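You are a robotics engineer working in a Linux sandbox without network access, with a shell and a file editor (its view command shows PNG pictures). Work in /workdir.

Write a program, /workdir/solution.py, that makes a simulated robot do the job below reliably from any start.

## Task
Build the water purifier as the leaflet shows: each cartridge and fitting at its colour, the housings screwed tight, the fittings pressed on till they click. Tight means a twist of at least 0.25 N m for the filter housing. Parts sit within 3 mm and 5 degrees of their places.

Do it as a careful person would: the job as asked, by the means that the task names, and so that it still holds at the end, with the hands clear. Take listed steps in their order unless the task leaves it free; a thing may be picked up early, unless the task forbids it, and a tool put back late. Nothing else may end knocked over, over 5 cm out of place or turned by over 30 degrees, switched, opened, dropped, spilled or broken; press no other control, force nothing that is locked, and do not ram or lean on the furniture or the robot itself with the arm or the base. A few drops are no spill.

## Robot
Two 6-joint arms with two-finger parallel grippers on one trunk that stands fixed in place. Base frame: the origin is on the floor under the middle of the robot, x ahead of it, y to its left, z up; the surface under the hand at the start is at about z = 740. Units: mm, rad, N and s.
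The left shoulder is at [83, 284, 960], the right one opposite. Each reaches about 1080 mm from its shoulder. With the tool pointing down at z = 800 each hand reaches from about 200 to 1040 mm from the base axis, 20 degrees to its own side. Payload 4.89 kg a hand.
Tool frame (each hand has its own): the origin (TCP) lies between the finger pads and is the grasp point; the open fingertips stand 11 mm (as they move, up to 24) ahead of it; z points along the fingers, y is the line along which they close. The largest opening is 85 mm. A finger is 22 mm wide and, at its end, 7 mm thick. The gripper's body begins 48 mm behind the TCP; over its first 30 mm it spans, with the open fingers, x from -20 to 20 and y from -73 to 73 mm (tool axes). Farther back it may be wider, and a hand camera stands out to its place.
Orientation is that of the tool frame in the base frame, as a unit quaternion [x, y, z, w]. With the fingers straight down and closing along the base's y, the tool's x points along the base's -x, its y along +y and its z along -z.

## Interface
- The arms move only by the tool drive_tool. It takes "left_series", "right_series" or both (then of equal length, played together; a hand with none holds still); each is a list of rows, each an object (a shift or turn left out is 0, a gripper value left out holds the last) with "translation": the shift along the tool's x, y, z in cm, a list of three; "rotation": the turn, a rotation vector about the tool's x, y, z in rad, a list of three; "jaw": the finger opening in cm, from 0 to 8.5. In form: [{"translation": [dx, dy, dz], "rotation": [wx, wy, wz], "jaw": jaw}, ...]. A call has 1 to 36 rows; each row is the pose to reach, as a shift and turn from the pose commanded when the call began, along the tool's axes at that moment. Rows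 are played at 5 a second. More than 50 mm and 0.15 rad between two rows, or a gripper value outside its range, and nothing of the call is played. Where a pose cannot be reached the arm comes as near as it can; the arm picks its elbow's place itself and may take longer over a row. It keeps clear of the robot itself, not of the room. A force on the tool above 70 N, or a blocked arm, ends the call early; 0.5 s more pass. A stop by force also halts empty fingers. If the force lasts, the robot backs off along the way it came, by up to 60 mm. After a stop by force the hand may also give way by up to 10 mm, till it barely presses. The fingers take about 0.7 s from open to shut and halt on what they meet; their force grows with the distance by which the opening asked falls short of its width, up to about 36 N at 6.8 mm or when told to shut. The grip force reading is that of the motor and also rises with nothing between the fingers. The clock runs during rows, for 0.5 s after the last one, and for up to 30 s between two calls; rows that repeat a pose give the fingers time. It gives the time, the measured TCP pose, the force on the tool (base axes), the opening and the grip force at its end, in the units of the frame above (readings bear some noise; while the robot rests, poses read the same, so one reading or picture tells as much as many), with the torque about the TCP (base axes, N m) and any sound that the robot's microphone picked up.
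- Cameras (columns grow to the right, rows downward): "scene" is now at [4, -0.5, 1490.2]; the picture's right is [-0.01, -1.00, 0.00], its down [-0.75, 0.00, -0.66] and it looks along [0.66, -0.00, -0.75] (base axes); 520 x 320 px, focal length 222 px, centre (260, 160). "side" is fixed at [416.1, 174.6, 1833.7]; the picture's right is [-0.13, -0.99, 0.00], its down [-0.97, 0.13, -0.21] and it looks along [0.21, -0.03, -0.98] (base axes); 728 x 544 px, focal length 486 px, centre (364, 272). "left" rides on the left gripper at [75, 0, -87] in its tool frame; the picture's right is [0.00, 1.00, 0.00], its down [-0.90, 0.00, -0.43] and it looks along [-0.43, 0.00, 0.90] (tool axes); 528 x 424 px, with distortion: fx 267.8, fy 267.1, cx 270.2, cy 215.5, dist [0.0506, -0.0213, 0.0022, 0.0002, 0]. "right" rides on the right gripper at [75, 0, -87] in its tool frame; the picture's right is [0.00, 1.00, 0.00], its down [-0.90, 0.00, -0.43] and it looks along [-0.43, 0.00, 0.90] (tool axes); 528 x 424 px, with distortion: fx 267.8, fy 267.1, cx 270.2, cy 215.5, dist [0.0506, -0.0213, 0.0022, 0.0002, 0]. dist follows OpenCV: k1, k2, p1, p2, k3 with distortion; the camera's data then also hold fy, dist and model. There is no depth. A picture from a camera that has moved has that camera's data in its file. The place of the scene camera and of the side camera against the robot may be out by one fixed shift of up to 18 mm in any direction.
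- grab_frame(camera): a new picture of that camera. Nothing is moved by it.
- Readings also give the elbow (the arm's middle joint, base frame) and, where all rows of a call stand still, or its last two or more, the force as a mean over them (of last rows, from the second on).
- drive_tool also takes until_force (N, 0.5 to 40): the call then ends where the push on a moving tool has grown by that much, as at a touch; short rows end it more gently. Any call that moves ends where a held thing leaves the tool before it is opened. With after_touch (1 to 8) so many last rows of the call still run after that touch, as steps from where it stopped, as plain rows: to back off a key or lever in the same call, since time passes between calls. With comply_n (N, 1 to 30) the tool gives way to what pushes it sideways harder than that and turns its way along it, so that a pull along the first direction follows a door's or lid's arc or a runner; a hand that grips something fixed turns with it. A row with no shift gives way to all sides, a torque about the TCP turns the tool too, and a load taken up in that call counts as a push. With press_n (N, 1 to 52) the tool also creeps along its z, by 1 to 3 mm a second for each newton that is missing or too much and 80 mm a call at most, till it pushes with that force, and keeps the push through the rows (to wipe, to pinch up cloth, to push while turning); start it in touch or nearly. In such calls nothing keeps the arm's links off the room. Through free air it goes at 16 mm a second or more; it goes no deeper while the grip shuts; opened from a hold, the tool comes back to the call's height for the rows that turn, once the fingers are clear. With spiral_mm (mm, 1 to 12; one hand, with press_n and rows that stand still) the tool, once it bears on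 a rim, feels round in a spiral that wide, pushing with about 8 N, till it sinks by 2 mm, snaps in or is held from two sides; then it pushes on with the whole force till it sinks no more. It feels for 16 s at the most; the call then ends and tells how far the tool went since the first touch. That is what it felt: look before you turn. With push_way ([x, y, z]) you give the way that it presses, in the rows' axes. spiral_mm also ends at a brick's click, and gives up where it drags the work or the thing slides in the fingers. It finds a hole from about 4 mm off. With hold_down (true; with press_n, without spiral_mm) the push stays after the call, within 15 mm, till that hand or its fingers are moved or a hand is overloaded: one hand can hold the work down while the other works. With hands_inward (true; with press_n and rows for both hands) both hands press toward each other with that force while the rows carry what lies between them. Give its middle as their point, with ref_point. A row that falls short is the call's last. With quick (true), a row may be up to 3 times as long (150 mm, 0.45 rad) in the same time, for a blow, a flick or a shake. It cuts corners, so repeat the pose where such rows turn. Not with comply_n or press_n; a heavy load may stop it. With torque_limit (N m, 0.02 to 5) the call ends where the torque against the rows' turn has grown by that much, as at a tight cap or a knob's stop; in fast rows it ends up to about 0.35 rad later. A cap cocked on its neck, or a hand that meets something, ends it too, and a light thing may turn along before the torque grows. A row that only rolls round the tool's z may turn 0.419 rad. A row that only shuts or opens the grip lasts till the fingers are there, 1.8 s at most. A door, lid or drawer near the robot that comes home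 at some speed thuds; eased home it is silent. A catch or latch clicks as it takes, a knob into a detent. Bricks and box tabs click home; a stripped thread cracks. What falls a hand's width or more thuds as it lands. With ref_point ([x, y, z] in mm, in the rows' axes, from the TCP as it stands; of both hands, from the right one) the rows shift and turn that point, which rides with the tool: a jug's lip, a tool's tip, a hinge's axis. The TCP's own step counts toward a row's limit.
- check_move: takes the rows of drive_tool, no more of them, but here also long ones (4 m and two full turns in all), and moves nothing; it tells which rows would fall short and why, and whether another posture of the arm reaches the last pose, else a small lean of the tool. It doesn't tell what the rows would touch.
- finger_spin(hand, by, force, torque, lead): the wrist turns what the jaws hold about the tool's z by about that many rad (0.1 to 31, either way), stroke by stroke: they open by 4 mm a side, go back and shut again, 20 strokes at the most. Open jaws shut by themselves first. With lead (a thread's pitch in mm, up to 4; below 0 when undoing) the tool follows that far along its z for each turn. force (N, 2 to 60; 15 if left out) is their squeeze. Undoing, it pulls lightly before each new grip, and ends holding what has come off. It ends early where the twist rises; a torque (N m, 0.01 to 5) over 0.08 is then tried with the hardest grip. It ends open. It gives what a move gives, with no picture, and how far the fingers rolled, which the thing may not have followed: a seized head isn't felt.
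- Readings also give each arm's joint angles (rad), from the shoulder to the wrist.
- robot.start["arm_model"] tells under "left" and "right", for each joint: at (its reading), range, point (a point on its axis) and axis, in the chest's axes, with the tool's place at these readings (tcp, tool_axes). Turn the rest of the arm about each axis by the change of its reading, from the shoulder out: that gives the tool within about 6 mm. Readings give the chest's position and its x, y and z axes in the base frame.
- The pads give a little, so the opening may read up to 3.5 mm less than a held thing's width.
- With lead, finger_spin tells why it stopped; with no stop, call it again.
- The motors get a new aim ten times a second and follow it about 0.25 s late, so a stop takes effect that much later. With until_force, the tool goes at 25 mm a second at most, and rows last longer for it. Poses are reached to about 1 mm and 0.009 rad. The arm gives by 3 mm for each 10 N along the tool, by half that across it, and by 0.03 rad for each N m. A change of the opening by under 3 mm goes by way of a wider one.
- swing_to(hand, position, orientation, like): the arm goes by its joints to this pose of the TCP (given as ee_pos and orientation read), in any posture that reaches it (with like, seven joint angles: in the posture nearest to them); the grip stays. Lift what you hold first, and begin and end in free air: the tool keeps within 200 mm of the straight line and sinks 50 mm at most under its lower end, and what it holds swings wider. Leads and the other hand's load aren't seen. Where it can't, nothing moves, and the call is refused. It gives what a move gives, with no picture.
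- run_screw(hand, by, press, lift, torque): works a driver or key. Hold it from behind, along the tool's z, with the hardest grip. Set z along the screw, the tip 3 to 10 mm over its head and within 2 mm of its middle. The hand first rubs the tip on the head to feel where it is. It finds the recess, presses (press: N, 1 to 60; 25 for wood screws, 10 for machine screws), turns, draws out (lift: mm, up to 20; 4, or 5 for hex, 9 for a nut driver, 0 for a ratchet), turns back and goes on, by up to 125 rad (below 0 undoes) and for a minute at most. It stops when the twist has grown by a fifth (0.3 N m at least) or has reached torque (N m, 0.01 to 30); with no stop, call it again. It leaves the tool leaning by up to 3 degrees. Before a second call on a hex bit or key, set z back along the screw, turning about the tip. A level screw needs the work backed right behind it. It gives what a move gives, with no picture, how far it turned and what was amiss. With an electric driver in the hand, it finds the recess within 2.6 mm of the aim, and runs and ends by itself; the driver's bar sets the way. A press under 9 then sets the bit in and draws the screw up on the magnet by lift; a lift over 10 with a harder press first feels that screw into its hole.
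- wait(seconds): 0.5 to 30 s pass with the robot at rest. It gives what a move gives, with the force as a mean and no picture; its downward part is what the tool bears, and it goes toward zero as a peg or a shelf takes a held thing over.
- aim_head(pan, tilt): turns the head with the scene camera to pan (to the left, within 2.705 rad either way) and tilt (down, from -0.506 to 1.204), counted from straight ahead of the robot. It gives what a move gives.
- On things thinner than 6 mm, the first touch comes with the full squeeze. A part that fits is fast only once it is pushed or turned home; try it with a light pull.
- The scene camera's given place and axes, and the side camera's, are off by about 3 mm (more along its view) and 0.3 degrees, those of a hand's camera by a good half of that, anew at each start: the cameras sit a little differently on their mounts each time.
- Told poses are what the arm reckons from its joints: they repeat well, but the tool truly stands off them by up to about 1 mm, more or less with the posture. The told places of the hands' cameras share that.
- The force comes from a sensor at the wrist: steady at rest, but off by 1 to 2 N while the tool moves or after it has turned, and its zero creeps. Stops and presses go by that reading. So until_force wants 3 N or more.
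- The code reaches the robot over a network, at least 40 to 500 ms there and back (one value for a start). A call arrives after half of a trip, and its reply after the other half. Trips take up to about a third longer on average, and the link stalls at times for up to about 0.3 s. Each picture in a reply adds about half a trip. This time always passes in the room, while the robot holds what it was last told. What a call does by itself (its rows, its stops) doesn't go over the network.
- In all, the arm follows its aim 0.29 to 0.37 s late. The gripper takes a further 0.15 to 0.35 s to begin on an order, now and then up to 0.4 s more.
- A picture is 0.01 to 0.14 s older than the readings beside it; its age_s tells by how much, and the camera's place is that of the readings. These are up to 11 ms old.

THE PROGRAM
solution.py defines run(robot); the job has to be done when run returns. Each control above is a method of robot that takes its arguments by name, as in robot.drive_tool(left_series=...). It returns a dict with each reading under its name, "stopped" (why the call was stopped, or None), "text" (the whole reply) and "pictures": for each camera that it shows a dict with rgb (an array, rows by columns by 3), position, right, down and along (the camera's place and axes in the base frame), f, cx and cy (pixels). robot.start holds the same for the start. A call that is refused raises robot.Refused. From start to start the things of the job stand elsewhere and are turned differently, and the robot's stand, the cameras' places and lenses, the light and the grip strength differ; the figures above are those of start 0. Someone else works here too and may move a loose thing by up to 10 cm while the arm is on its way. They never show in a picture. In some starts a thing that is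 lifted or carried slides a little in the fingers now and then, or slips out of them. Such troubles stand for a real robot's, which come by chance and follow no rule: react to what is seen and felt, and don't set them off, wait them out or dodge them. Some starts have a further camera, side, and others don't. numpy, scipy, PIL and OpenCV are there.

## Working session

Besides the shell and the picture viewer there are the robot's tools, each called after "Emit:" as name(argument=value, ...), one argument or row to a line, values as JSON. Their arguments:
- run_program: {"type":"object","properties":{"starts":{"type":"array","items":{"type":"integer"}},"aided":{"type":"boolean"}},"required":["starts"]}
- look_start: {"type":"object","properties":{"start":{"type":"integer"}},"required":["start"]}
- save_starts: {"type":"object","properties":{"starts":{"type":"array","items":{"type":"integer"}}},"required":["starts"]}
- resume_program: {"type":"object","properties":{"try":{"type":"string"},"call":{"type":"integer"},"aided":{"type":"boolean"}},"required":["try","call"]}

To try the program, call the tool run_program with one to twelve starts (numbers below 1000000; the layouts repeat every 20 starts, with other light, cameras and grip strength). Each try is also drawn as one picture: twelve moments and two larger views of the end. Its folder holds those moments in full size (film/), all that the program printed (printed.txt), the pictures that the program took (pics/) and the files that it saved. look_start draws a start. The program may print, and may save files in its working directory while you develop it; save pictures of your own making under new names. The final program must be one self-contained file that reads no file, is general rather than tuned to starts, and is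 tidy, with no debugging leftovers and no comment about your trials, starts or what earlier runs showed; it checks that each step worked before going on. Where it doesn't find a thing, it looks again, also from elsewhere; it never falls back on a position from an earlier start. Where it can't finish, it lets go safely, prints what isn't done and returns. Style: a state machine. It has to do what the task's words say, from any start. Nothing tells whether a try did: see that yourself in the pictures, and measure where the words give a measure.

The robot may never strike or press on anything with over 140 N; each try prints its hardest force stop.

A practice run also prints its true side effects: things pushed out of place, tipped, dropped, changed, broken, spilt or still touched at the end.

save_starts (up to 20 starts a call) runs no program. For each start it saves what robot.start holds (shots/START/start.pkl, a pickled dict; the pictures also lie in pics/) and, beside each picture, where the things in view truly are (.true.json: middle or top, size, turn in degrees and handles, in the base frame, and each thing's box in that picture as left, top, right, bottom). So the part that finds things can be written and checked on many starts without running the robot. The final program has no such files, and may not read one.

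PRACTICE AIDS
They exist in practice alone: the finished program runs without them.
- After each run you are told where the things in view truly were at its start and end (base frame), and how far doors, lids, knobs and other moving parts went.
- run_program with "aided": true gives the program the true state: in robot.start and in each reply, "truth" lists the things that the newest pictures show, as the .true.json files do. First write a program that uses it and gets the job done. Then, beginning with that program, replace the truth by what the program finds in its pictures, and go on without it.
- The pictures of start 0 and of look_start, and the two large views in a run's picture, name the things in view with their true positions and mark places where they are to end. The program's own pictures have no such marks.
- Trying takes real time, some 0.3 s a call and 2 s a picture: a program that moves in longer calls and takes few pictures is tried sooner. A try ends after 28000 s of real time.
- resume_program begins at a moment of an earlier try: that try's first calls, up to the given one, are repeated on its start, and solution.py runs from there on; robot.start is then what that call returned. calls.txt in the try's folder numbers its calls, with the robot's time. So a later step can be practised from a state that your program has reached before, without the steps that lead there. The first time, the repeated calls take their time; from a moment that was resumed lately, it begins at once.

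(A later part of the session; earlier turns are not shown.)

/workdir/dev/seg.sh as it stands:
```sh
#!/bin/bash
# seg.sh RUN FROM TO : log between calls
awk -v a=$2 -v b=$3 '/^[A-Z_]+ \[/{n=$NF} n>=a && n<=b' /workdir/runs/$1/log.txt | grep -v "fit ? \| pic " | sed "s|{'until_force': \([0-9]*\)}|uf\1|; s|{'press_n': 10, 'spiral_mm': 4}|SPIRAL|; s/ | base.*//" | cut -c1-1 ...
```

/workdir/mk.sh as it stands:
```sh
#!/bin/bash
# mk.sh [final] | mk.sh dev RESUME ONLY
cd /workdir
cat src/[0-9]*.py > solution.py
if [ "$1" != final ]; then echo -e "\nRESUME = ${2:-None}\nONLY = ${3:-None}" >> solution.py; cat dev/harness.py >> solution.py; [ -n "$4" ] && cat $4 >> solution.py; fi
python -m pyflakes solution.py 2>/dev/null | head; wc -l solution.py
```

```bash
cd /workdir; ls runs/027_start110 runs/027_start110/film | head -70; ls runs/027_start110/pics | tail -8; grep -l spout runs/027_start110/pics/* runs/027_start110/film/* 2>/dev/null | head
```

```text
runs/027_start110:
calls.txt
film
film.png
log.txt
pics
printed.txt
rec.pkl
snap105.pkl
snap12.pkl
snap121.pkl
snap138.pkl
snap153.pkl
snap195.pkl
snap205.pkl
snap251.pkl
snap29.pkl
snap292.pkl
snap309.pkl
snap326.pkl
snap343.pkl
snap360.pkl
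snap44.pkl
snap59.pkl
snap75.pkl
snap90.pkl
solution.py

runs/027_start110/film:
00_0s.png
01_54s.png
02_83s.png
03_127s.png
04_161s.png
05_208s.png
06_258s.png
07_325s.png
08_407s.png
09_573s.png
10_707s.png
11_867s.png
395_right.json
395_right.png
400_right.json
400_right.png
402_right.json
402_right.png
407_right.json
407_right.png
```

```bash
cd /workdir; dev/seg.sh 027_start118 139 210 | grep -v "^      fit" | cut -c1-200
```

```text
CHOOSE [top bung] call 139
    plan left top bung at [397.5 251.1 751.8] cost 16.3 w23.5 lean 0/0 DETOUR [ 470.2 -104.   751.8] cpu 27.2
AIM [top bung] call 139
  140 t311 l 13  p[390.6 294.9 918.6] r0.01 F[-1.7 -3.7  2.4] Tz0.03 w36.3 g0  
  142 t313 l 4  p[391.8 251.3 810. ] r0.09 F[-2.  -2.6  3.1] Tz0.03 w36.3 g0  
    => ERR[ 0.7 -0.2 -0.2] tilt 90/90
GRASP [top bung] call 143
  144 t317 l 16 uf6 p[392.4 251.3 773. ] r0.08 F[ 0.4 -0.4  0.4] Tz0.0 w36.3 g0  
  145 t319 l 1 jaw0  p[392.4 251.3 773.1] r0.08 F[ 0.3 -0.4  0.4] Tz0.0 w23.8 g41  
    => ERR[0.7 0.1 0.4] tilt 90/90
LIFT [top bung] call 145
  146 t321 l 4  p[392.1 251.5 808. ] r0.08 F[-0.1 -0.3 -0.6] Tz-0.01 w23.8 g41  
    => ERR[0.4 0.3 0.3] tilt 90/90
CARRY [top bung] call 146
  147 t323 l 9  p[ 456.3 -104.8  821.4] r0.72 F[ 0.1  0.2 -0.3] Tz-0.01 w23.8 g41  
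    => ERR[ 0.5  0.3 -0.3] tilt 90/90
ALIGN [top bung] call 148
  149 t325 l 2  p[ 454.3 -103.8  797.1] r0.72 F[ 0.5 -0.3  0.3] Tz0.01 w23.8 g41  
    => ERR[0.6 0.2 0.5] tilt 90/90
SET_DOWN [top bung] call 150
  151 t329 l 13 uf6 p[ 455.5 -103.7  772.6] r0.72 F[-0.6 -0.4  1. ] Tz0.0 w23.8 g41 STOP touch 
  152 t330 l 1 jaw36  p[ 455.5 -103.6  772.6] r0.72 F[-0.9 -0.3  0.2] Tz0.0 w35.5 g0  
  153 t332 l 4  p[ 455.6 -103.6  810. ] r0.72 F[-0.5  0.  -0.3] Tz-0.01 w35.5 g0  
    => ERR[ 0.8 -0.  -0.2] tilt 90/90
CHOOSE [top bung] call 154
    plan left top bung at [ 460.8 -102.   751.8] cost 15.2 w23.5 lean 45/45 DETOUR [ 460. -104.  740.] cpu 5.0
AIM [top bung] call 154
  155 t340 l 7  p[414.3 -57.  920. ] r0.77 F[-0.5 -0.7  2.7] Tz0.03 w35.5 g0  
  157 t342 l 4  p[ 415.3 -102.2  791.7] r0.83 F[-0.2 -0.5  3.3] Tz0.02 w35.5 g0  
    => ERR[ 0.8  0.  -0.2] tilt 90/90
GRASP [top bung] call 158
  159 t347 l 16 uf6 p[ 440.8 -101.3  766.8] r0.79 F[0.1 0.2 0.3] Tz-0.01 w35.1 g0  
  160 t348 l 1 jaw0  p[ 440.7 -101.3  766.7] r0.79 F[-0.2  0.1  0.2] Tz-0.01 w23.8 g41  
    => ERR[ 0.7 -0.1  0.2] tilt 90/90
LIFT [top bung] call 160
  161 t350 l 4  p[ 440.7 -101.6  801.9] r0.79 F[-0.1  0.2 -0.4] Tz-0.03 w23.8 g41  
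    => ERR[ 0.7 -0.4  0.3] tilt 90/90
CARRY [top bung] call 161
  162 t354 l 16  p[ 474.  -108.2  820.1] r0.26 F[-0.9  0.2 -6.2] Tz0.07 w23.8 g41  
    => ERR[-0.2 -0.4 -0.8] tilt 0/1
ALIGN [top bung] call 163
  164 t356 l 2  p[ 475.  -107.6  794.9] r0.25 F[-0.5  0.7 -6.2] Tz0.12 w23.8 g41  
    => ERR[ 0.4  0.4 -0.6] tilt 0/1
SET_DOWN [top bung] call 165
  166 t360 l 14 uf6 p[ 474.2 -107.9  769.3] r0.25 F[-0.1  0.3  0.9] Tz0.03 w23.8 g40 STOP touch 
  167 t361 l 1 jaw36  p[ 474.2 -107.8  769.4] r0.26 F[-0.1 -0.1  0. ] Tz-0.01 w35.1 g0  
  168 t363 l 4  p[ 499.1 -114.9  795.6] r0.25 F[-0.1  0.7 -0.5] Tz0.05 w35.1 g0  
    => ERR[ 0.5 -0.3  0.2] tilt 0/0
CHOOSE [top bung] call 169
    plan left top bung at [ 459.5 -104.3  750.2] cost 3.6 w23.5 lean 0/0 mount [504.3  -7.8 864. ] cpu 0.6
AIM [top bung] call 169
  170 t367 l 8  p[482.6 -64.9 920.1] r0.12 F[ 0.3 -0.9  3.8] Tz-0.02 w35.1 g0  
  172 t369 l 6  p[ 459.2 -104.4  805.8] r0.19 F[ 0.3 -1.2  4.4] Tz-0.03 w35.1 g0  
    => ERR[-63.4  -3.1  -0.8] tilt 0/175
FIND [top bung] call 173
  174 t373 l 8  p[ 504.9  -33.6 1020.1] r0.58 F[0.5 0.3 2.9] Tz-0.05 w35.1 g0  
  176 t375 l 5  p[ 459.7 -174.7 1020.1] r0.79 F[0.9 0.9 3.2] Tz-0.05 w35.1 g0  
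    => ERR[-64.4  -6.1   0.2] tilt 0/180
CHOOSE [top bung] call 177
    plan right top bung at [524.4 -97.8 750.2] cost 26.7 w23.5 lean 45/45 DETOUR [ 662.2 -128.   751.8] cpu 14.5
AIM [top bung] call 177
  178 t395 l 14  p[ 378.6  330.2 1250.3] r-0.14 F[0.6 0.8 3. ] Tz-0.05 w35.1 g0  
  179 t396 r 1 jaw36  p[ 382.5 -499.3 1251.6] r-0.65 F[ 1.7 -8.5 -1. ] Tz0.11 w35.5 g0  
  180 t400 r 14  p[474.1 -65.2 920. ] r0.21 F[ 2.6 -5.4 -0.6] Tz0.65 w35.5 g0  
  182 t402 r 4  p[ 486.1 -108.4  790.3] r0.12 F[ 2.6 -4.7 -0.1] Tz0.62 w35.5 g0  
    => ERR[ 1.2 -0.4  0.2] tilt 180/180
GRASP [top bung] call 183
  184 t407 r 16 uf6 p[ 511.4 -101.8  764.2] r0.10 F[-0.6  0.7  1.3] Tz-0.05 w35.5 g0  
  185 t409 r 1 jaw0  p[ 511.2 -101.8  764.8] r0.10 F[-0.2  1.   2. ] Tz-0.06 w24.2 g40  
    => ERR[1.3 0.1 0.8] tilt 180/180
LIFT [top bung] call 185
  186 t411 r 4  p[ 511.  -102.   798.8] r0.10 F[ 0.4 -0.2 -1.8] Tz0.0 w24.2 g41  
    => ERR[ 1.1 -0.1  0.8] tilt 180/180
CARRY [top bung] call 186
  187 t416 r 21  p[ 665.9 -128.1  817.2] r0.14 F[-2.8 -6.8  0.3] Tz-0.62 w24.2 g41  
    => ERR[ 0.9  0.  -0.4] tilt 90/90
ALIGN [top bung] call 188
  189 t418 r 2  p[ 666.2 -128.   790.9] r0.14 F[-2.7 -7.1  0. ] Tz-0.65 w24.2 g41  
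    => ERR[ 0.7 -0.1 -0.2] tilt 90/90
SET_DOWN [top bung] call 190
  191 t422 r 14 uf6 p[ 666.1 -128.4  765.9] r0.14 F[-0.4  0.5  1.2] Tz0.04 w23.8 g40 STOP touch 
  192 t423 r 1 jaw36  p[ 666.1 -128.3  765.9] r0.14 F[0.2 0.4 0.4] Tz0.04 w35.1 g0  
  193 t425 r 4  p[ 692.  -128.6  791. ] r0.13 F[ 0.1  0.4 -0.5] Tz0.04 w35.1 g0  
    => ERR[ 0.7 -0.2 -0.3] tilt 90/90
CHOOSE [top bung] call 194
    plan right top bung at [ 651.7 -124.2  751.7] cost 15.1 w23.5 lean 45/45 DETOUR [448. -92. 740.] cpu 5.6
AIM [top bung] call 194
  195 t436 r 19  p[606.3 -78.5 921. ] r0.35 F[3.9 4.2 0.3] Tz-0.48 w35.1 g0  
  197 t438 r 6  p[ 607.1 -124.7  792.5] r0.28 F[3.5 4.6 0.2] Tz-0.51 w35.1 g0  
    => ERR[ 2.3 -0.  -0.3] tilt 90/90
GRASP [top bung] call 198
  199 t443 r 16 uf6 p[ 633.7 -123.6  765.8] r0.26 F[-0.6 -1.  -0.3] Tz0.08 w35.1 g0  
  200 t445 r 1 jaw0  p[ 633.7 -123.6  765.8] r0.26 F[-0.3  0.  -0.4] Tz0.0 w23.8 g40  
    => ERR[ 2.6 -0.5 -0.9] tilt 90/90
LIFT [top bung] call 200
  201 t446 r 4  p[ 633.6 -123.5  800.9] r0.26 F[-0.6 -0.2 -0.8] Tz0.01 w23.8 g41  
    => ERR[ 2.5 -0.4 -0.8] tilt 90/90
CARRY [top bung] call 201
  202 t450 r 16  p[462.3 -96.1 819.5] r0.37 F[-3.8 -6.2 -0.3] Tz-0.63 w23.8 g40  
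    => ERR[-0.8  0.7 -1.5] tilt 0/0
ALIGN [top bung] call 203
  204 t452 r 2  p[461.3 -96.4 795.4] r0.37 F[-4.1 -6.2  0. ] Tz-0.63 w23.8 g41  
    => ERR[-0.3  0.3 -2. ] tilt 0/0
SET_DOWN [top bung] call 205
  206 t456 r 13 uf6 p[462.3 -95.  768.1] r0.38 F[0.3 0.8 1.3] Tz0.06 w23.8 g41 STOP touch 
  207 t458 r 1 jaw36  p[462.3 -95.  768.1] r0.38 F[-0.3  0.8 -0.7] Tz0.06 w35.1 g0  
  208 t459 r 4  p[ 487.5 -102.1  793.8] r0.36 F[-0.1  0.4  0. ] Tz0.03 w35.1 g0  
    => ERR[-0.   0.3  0.2] tilt 1/0
CHOOSE [top bung] call 209
    plan right top bung at [449.  -91.7 750.2] cost 3.6 w23.5 lean 1/0 mount [504.5  -7.2 864. ] cpu 0.6
AIM [top bung] call 209
  210 t464 r 12  p[437.3 -48.4 920.1] r0.26 F[ 1.3  5.8 -0.3] Tz-0.09 w35.1 g0  
  212 t466 r 4  p[450.3 -91.4 807. ] r0.18 F[ 1.5  6.3 -0.3] Tz-0.07 w35.1 g0  
    => ERR[0.1 0.3 0.2] tilt 1/0
```

```bash
cd /workdir; cat > dev/ends.py <<'EOF'
import sys,glob,cv2,numpy as np
runs=[glob.glob(f'/workdir/runs/{a}')[0] for a in sys.argv[2:]]
rows=[]
for r in runs:
    im=cv2.imread(r+'/film.png')[600:].copy(); cv2.putText(im,r.split('/')[-1],(5,20),0,0.6,(255,255,255),2); rows.append(im)
cv2.imwrite(f'/workdir/pics/{sys.argv[1]}.png',np.vstack(rows))
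EOF
python dev/ends.py e1 027_start110 027_start111 027_start112; python dev/ends.py e2 027_start113 027_start115 027_start117
```

```text
(no output)
```

View /workdir/pics/e1.png

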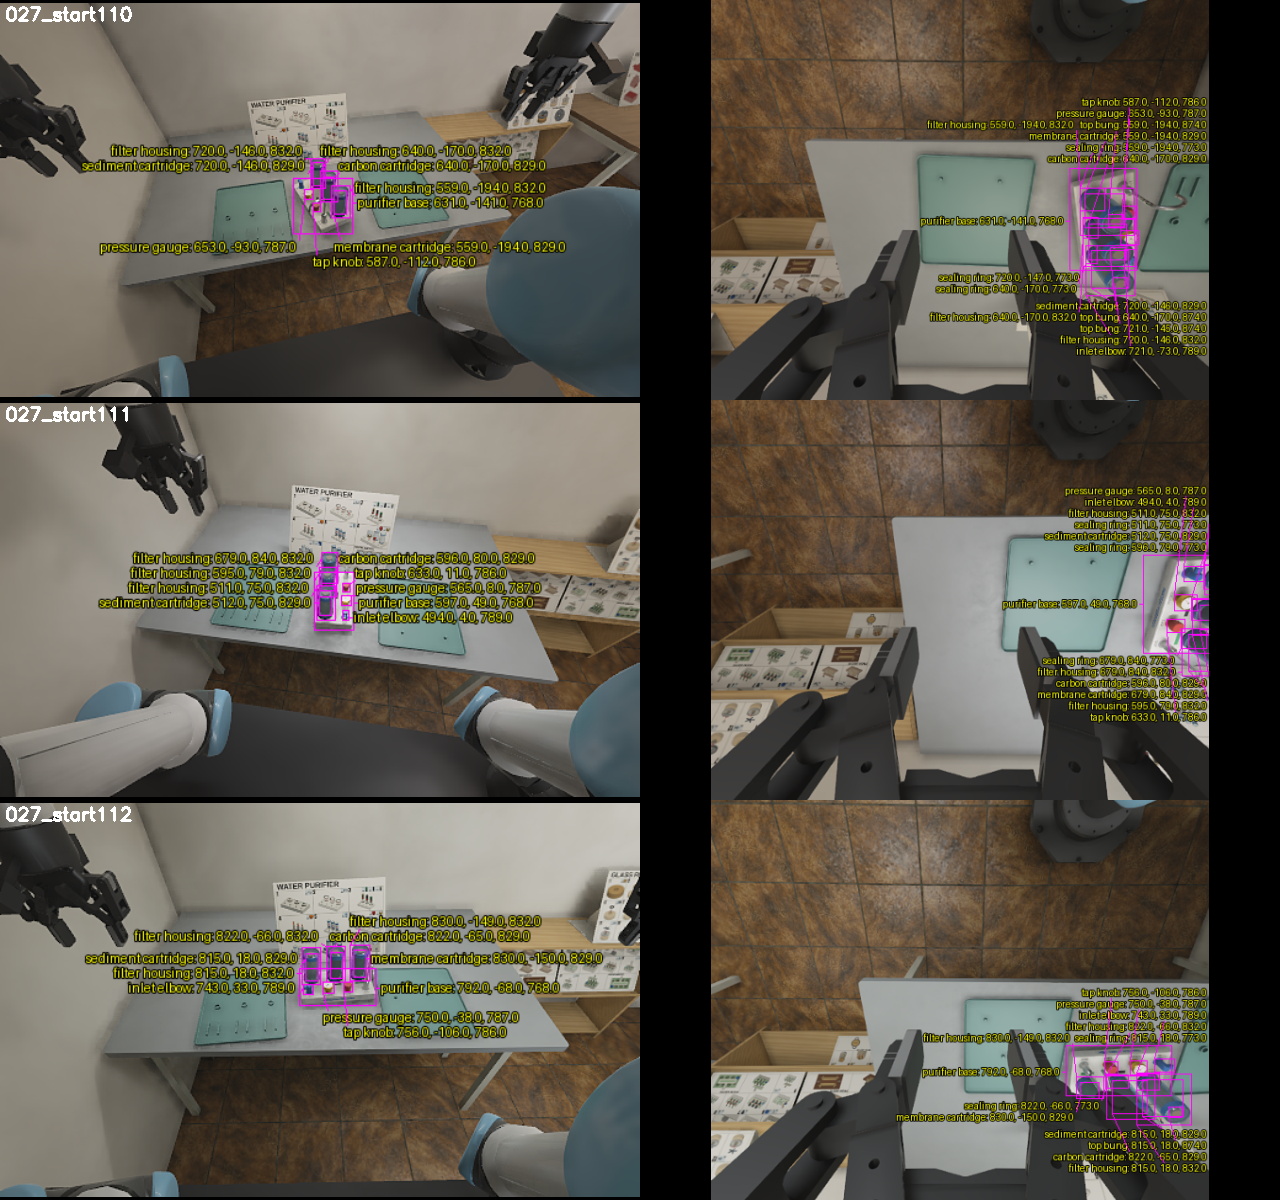

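View /workdir/pics/e2.png

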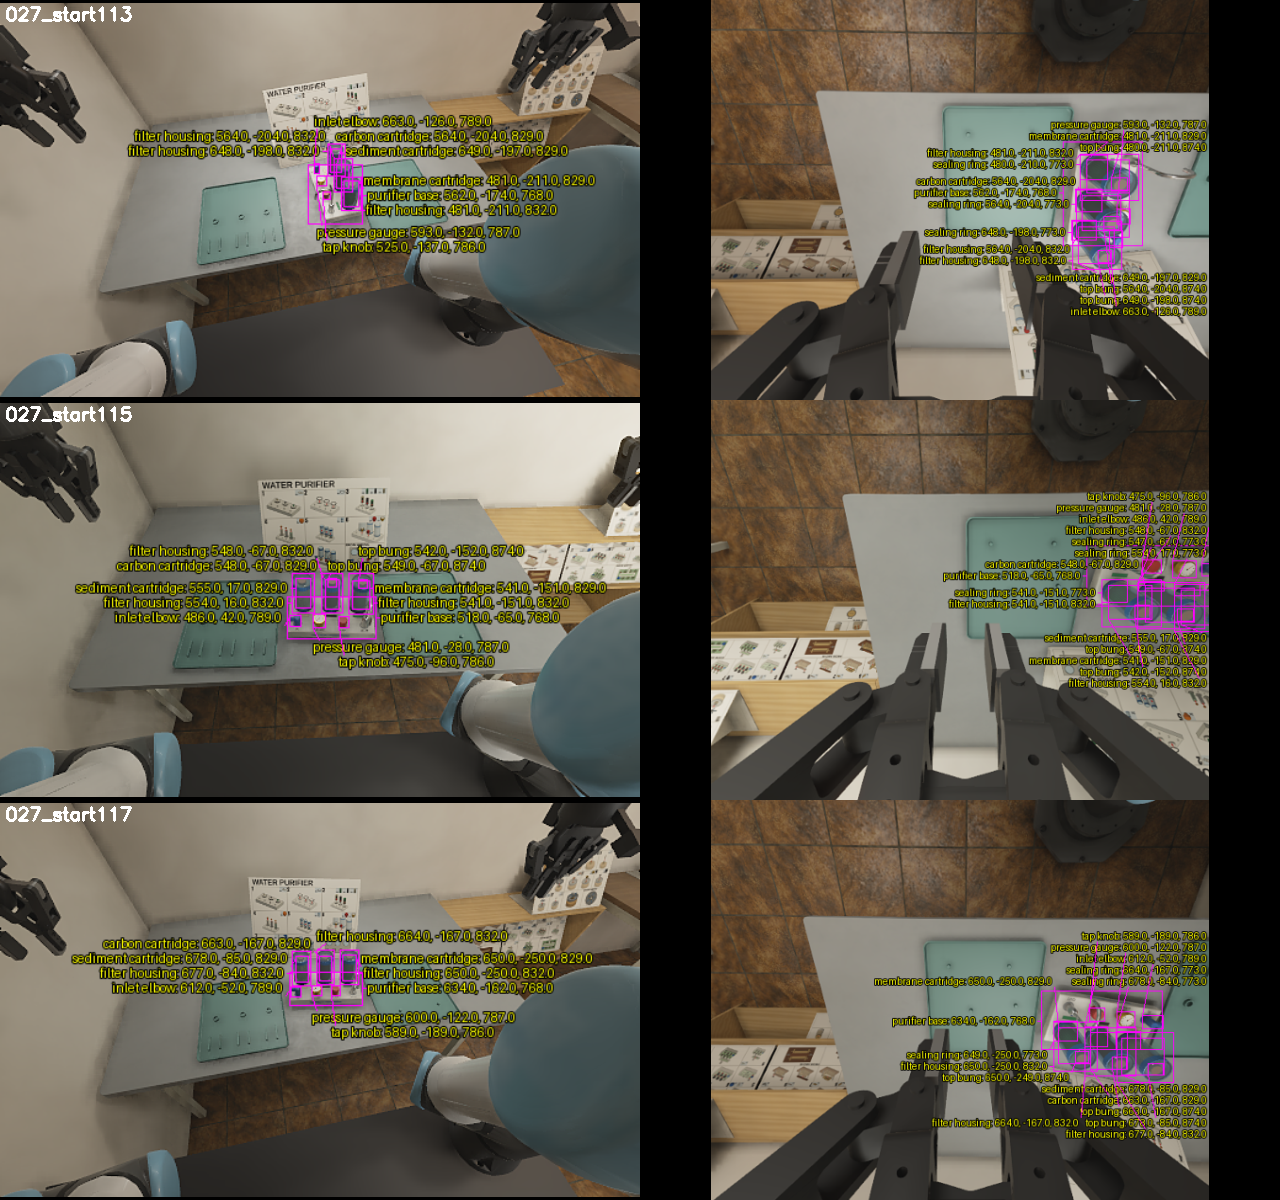

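```bash
cd /workdir; for r in runs/026* runs/027*; do echo -n "$(basename $r): "; awk '/^VERIFY \[spout\]/{f=1;next} /^[A-Z_]+ \[/{f=0} f && /fit spout/' $r/log.txt | sed 's/ *fit spout v1//' | tr '\n' ';'; echo; done; tail -30 runs/027_start110/calls.txt | cut -c1-150; cat runs/027_start110/pics/407_right.json; cat dev/lib.py | head -40
```

```text
026_start80:  w3 d[-1.4  0.3  0. ] r[ 0.  0. -2.] q0.48; w3 d[-0.5  0.1  0. ] r[0.  0.  0.1] q0.46; w6 d[  6.6  -2.8 -14. ] r[-3.4 -1.7  3.3] q0.50;
026_start81:  w3 d[0.4 1.2 0. ] r[ 0.   0.  -0.7] q0.65; w3 d[ 3.8 -1.3  0. ] r[ 0.   0.  -2.4] q0.61; w6 d[ 4.7 -1.4  3.9] r[-0.8  0.9 -1.4] q0.63;
026_start82:  w3 d[-2.2 -0.1  0. ] r[ 0.   0.  -1.8] q0.45; w3 d[-3.6  0.   0. ] r[ 0.   0.  -0.5] q0.45; w6 d[ 2.1 -0.9 -1.7] r[-0.9  2.   0.1] q0.67;
026_start83:  w3 d[-1.8  0.1  0. ] r[ 0.   0.  -2.7] q0.49; w3 d[-1.2 -0.1  0. ] r[ 0.   0.  -0.3] q0.50; w6 d[ 7.1 -1.6 -7.4] r[-0.2  5.4  4.6] q0.57;
026_start84:  w3 d[-1.5 -0.1  0. ] r[ 0.   0.  -0.8] q0.76; w3 d[1.4 3.5 0. ] r[0.  0.  0.4] q0.70; w6 d[ 0.2  0.4 -0.6] r[-0.5  0.   0.2] q0.76;
026_start85:  w3 d[-0.6  3.6  0. ] r[ 0.   0.  -0.4] q0.72; w3 d[0. 0. 0.] r[ 0.  0. -0.] q0.70; w6 d[-0.4 -1.6  7.2] r[3.1 0.5 0. ] q0.62;
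026_start86:  w3 d[-1.7 -0.3  0. ] r[ 0.   0.  -0.4] q0.79; w3 d[0.4 3.8 0. ] r[ 0.   0.  -0.2] q0.74; w6 d[-0.2 -3.2 -4. ] r[ 6.4 -0.5  0.2] q0.71;
026_start87:  w3 d[0.  0.4 0. ] r[0.  0.  1.8] q0.71; w3 d[-3.9 -0.2  0. ] r[0.  0.  2.2] q0.70; w6 d[ 2.6  1.4 -0.7] r[-3.4  6.1  0.4] q0.58;
026_start88:  w3 d[-0.8 -0.   0. ] r[0.  0.  0.2] q0.69; w3 d[1.2 3.9 0. ] r[0. 0. 0.] q0.66; w6 d[-0.4 -2.   0.5] r[ 6.1 -2.1 -0.1] q0.61;
026_start89:  w3 d[ 1.1 -1.2  0. ] r[ 0.   0.  -0.4] q0.59; w3 d[ 0.1 -0.   0. ] r[ 0.   0.  -0.1] q0.60; w6 d[-0.1 -0.   0.5] r[0.4 0.4 0.4] q0.61;
026_start94:  w3 d[-0.1  1.5  0. ] r[ 0.   0.  -1.3] q0.80; w3 d[ 3.6 -0.4  0. ] r[ 0.   0.  -0.2] q0.75; w6 d[ 1.  -0.1  1.6] r[ 0.1  0.7 -0.1] q0.80;
026_start99:  w3 d[-0.6  0.9  0. ] r[0.  0.  0.5] q0.58; w3 d[-1.5  0.1  0. ] r[0.  0.  0.3] q0.58; w6 d[ 0.5  0.2 -4.7] r[ 2.4 -3.5 -4.1] q0.58;
027_start103:  w3 d[-0.7  0.4  0. ] r[ 0.  0. -1.] q0.48; w3 d[-1.3 -0.   0. ] r[ 0.  0. -0.] q0.47; w6 d[ 1.8 -0.5  1.3] r[-0.9  3.7  0.6] q0.55;
027_start105:  w3 d[-1.3  3.3  0. ] r[ 0.   0.  -0.1] q0.74; w3 d[0. 0. 0.] r[ 0.  0. -0.] q0.75; w6 d[ 0.3 -0.   3.5] r[ 0.8 -0.5 -0.1] q0.73;
027_start107:  w3 d[-0.  -0.1  0. ] r[0.  0.  0.6] q0.75; w3 d[-3.5 -1.6  0. ] r[0.  0.  0.4] q0.70; w6 d[ 0.6 -0.   0.3] r[-0.9  1.1 -0.7] q0.72;
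027_start110:  w3 d[0.6 0.3 0. ] r[ 0.   0.  -0.1] q0.75; w3 d[ 1.  -3.5  0. ] r[0.  0.  0.2] q0.66; w6 d[-0.3  3.4 -2.3] r[-6.4 -2.8 -1.9] q0.68;
027_start111:  w3 d[-1.5 -0.2  0. ] r[ 0.   0.  -0.9] q0.73; w3 d[-0.1  3.2  0. ] r[ 0.   0.  -0.2] q0.69; w6 d[ 0.3 -1.7  0.9] r[ 5.3 -0.1  0.1] q0.68;
027_start112:  w3 d[-0.7  0.1  0. ] r[ 0.   0.  -2.1] q0.55; w3 d[0.3 0.  0. ] r[ 0.  0. -0.] q0.55; w6 d[ 1.1 -0.3  0.9] r[-1.2  2.7  1.2] q0.69;
027_start113:  w3 d[ 0.7 -0.5  0. ] r[ 0.   0.  -0.2] q0.71; w3 d[ 0.2 -3.3  0. ] r[0.  0.  0.3] q0.70; w6 d[0.7 0.  4.5] r[-4.4 -0.9 -1.4] q0.65;
027_start115:  w3 d[-0.3  0.5  0. ] r[ 0.   0.  -0.6] q0.75; w3 d[ 3.7 -0.3  0. ] r[ 0.   0.  -0.3] q0.67; w6 d[-3.5  0.3 -1.6] r[-1.  -7.5  0.2] q0.65;
027_start116:  w3 d[-1.   0.1  0. ] r[0.  0.  0.1] q0.76; w3 d[1.3 3.6 0. ] r[0.  0.  0.3] q0.72; w6 d[-0.  -0.9  3. ] r[ 5.1 -2.   0.1] q0.64;
027_start117:  w3 d[0.1 0.2 0. ] r[0.  0.  0.3] q0.75; w3 d[ 3.6 -0.5  0. ] r[ 0.   0.  -0.3] q0.72; w6 d[ 1.6 -0.3  7.7] r[-0.4 -3.5 -0.2] q0.64;
027_start118:  w3 d[-0.7 -3.9  0. ] r[ 0.   0.  -1.4] q0.64; w3 d[0.4 0.4 0. ] r[0.  0.  1.1] q0.60; w6 d[-0.4 -6.1  8.1] r[ 4.6 -0.7  2.8] q0.61;
027_start119:  w3 d[-1.5  0.3  0. ] r[ 0.   0.  -2.5] q0.43; w3 d[ 0.3 -0.3  0. ] r[ 0.   0.  -1.1] q0.46; w6 d[ 10.4   0.3 -12.1] r[-0.1  7.1 -1.8] q0.67;
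332 793.6 s drive_tool
333 795.5 s drive_tool
334 797.3 s drive_tool
335 803.7 s drive_tool
336 808.5 s drive_tool
337 808.9 s grab_frame
338 812.2 s drive_tool
339 812.6 s grab_frame
340 817.8 s drive_tool
341 819.9 s drive_tool
342 822.1 s drive_tool
343 822.5 s grab_frame
344 825.7 s drive_tool
345 829.6 s drive_tool
346 830.0 s grab_frame
347 832.2 s drive_tool
348 832.6 s grab_frame
349 837.4 s drive_tool
350 839.2 s drive_tool
351 841.1 s drive_tool
352 845.4 s drive_tool
353 845.8 s grab_frame
354 849.2 s drive_tool
355 849.6 s grab_frame
356 853.9 s drive_tool
357 857.1 s drive_tool
358 858.8 s drive_tool
359 860.6 s drive_tool
360 861.0 s grab_frame
361 867.0 s drive_tool
{"position": [699.8, -2.1, 936.2], "right": [0.9584, 0.2853, 0.0009], "down": [0.2567, -0.8639, 0.4333], "along": [0.1244, -0.415, -0.9013], "f": 267.8, "cx": 270.2, "cy": 215.5, "fy": 267.1, "dist": [0.0506, -0.0213, 0.0022, 0.0002, 0], "model": "radial", "age_s": 0.033}import glob,pickle,sys,os,time
_src=''.join(open(f).read() for f in sorted(glob.glob('/workdir/src/[0-9]*.py')))
open('/tmp/_sol.py','w').write(_src)
exec(compile(_src,'/tmp/_sol.py','exec'))
np.set_printoptions(precision=2,suppress=True,linewidth=170)
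def toolpose(l,h):
    T=np.eye(4); T[:3,:3]=Rotation.from_quat(l[h+'_orientation']).as_matrix(); T[:3,3]=l[h+'_ee_pos']; return T
def loadv(f,h,mount=CAMERA_MOUNT,white=None):
    p=pickle.load(open(f,'rb')); T=toolpose(p['last'],h)
    if white is None: white=np.array([104,108,104.]) if h=='left' else np.array([116,118,116.])
    v=View(p,T,p['last'][h+'_width'],mount); v.balance(white); return v
def show(v,items=(),box=None,size=None,zoom=3,mask=False,label=None):
    """items: (body,pose)"""
    im=np.clip(v.rgb[:,:,::-1]*135,0,255).astype(np.uint8)
    if mask: im[v.free==0,2]=140
    if box is None and items and size:
        uv=np.vstack([v.project(apply(p,b.points)) for b,p in items]); c=(uv.min(0)+uv.max(0))/2; s=(uv.max(0)-uv.min(0)).max()/2*1.15+6
        box=(c[0]-s,c[1]-s,c[0]+s,c[1]+s)
    if box is None: box=(0,0,im.shape[1],im.shape[0])
    if size: zoom=size/(box[2]-box[0])
    W,H=(size,size) if size else (int((box[2]-box[0])*zoom),int((box[3]-box[1])*zoom))
    M=np.array([[-zoom,0,box[2]*zoom],[0,-zoom,box[3]*zoom]],float)
    im=cv2.warpAffine(im,M,(W,H),flags=cv2.INTER_CUBIC)
    for b,p in items:
        rows=b.edges(apply(inverse(p),v.eye))
        for u in v.project(apply(p,rows[:,:3])):
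            q=np.clip(M@[*u,1],-5000,5000); cv2.circle(im,(int(q[0]*8),int(q[1]*8)),8,(0,255,255),-1,cv2.LINE_AA,3)
    if label: cv2.putText(im,label,(3,14),0,.5,(255,0,255),1,cv2.LINE_AA)
    return im
def sheet(ims,cols,f='/workdir/pics/a.png'):
    ims=list(ims); ims+=[ims[0]*0]*(-len(ims)%cols)
    cv2.imwrite(f,np.vstack([np.hstack(ims[i:i+cols]) for i in range(0,len(ims),cols)]))
```

```bash
cd /workdir; ./mk.sh final; python dev/lint.py; grep -n "open(\|pickle\|truth\|import " solution.py; grep -n "^ *#" solution.py | head -30; cp solution.py dev/final_v1.py
```

```text
2162 solution.py
undefined self top
ok
8:import copy
9:import enum
10:import functools
11:import itertools
12:from dataclasses import dataclass, replace
14:import cv2
15:import numpy as np
16:from scipy.spatial.transform import Rotation
18:# ------------------------------------------------------------------ geometry
83:# ------------------------------------------------------------------ shapes
84:# A shape gives its distance from points, some points of its core, the convex pieces that it covers in a
85:# picture, and the edges that an eye sees.  An edge row holds a point, its tangent, the way out of the shape
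86:# and a tint: the mix of red, green and blue that is larger inside than outside (all zero: any change).
250:# ------------------------------------------------------------------ colours
251:# A colour tells for each pixel of a view, from 0 to 1, how much the pixel looks like it.
301:# ------------------------------------------------------------------ the kit
546:# ------------------------------------------------------------------ the gripper and the arm
673:# ------------------------------------------------------------------ pictures and fitting
881:# ------------------------------------------------------------------ finding things
1254:# ------------------------------------------------------------------ moving a hand
1385:# ------------------------------------------------------------------ planning
1681:# ------------------------------------------------------------------ the job
1749:    # ---- means
1867:    # ---- states
```

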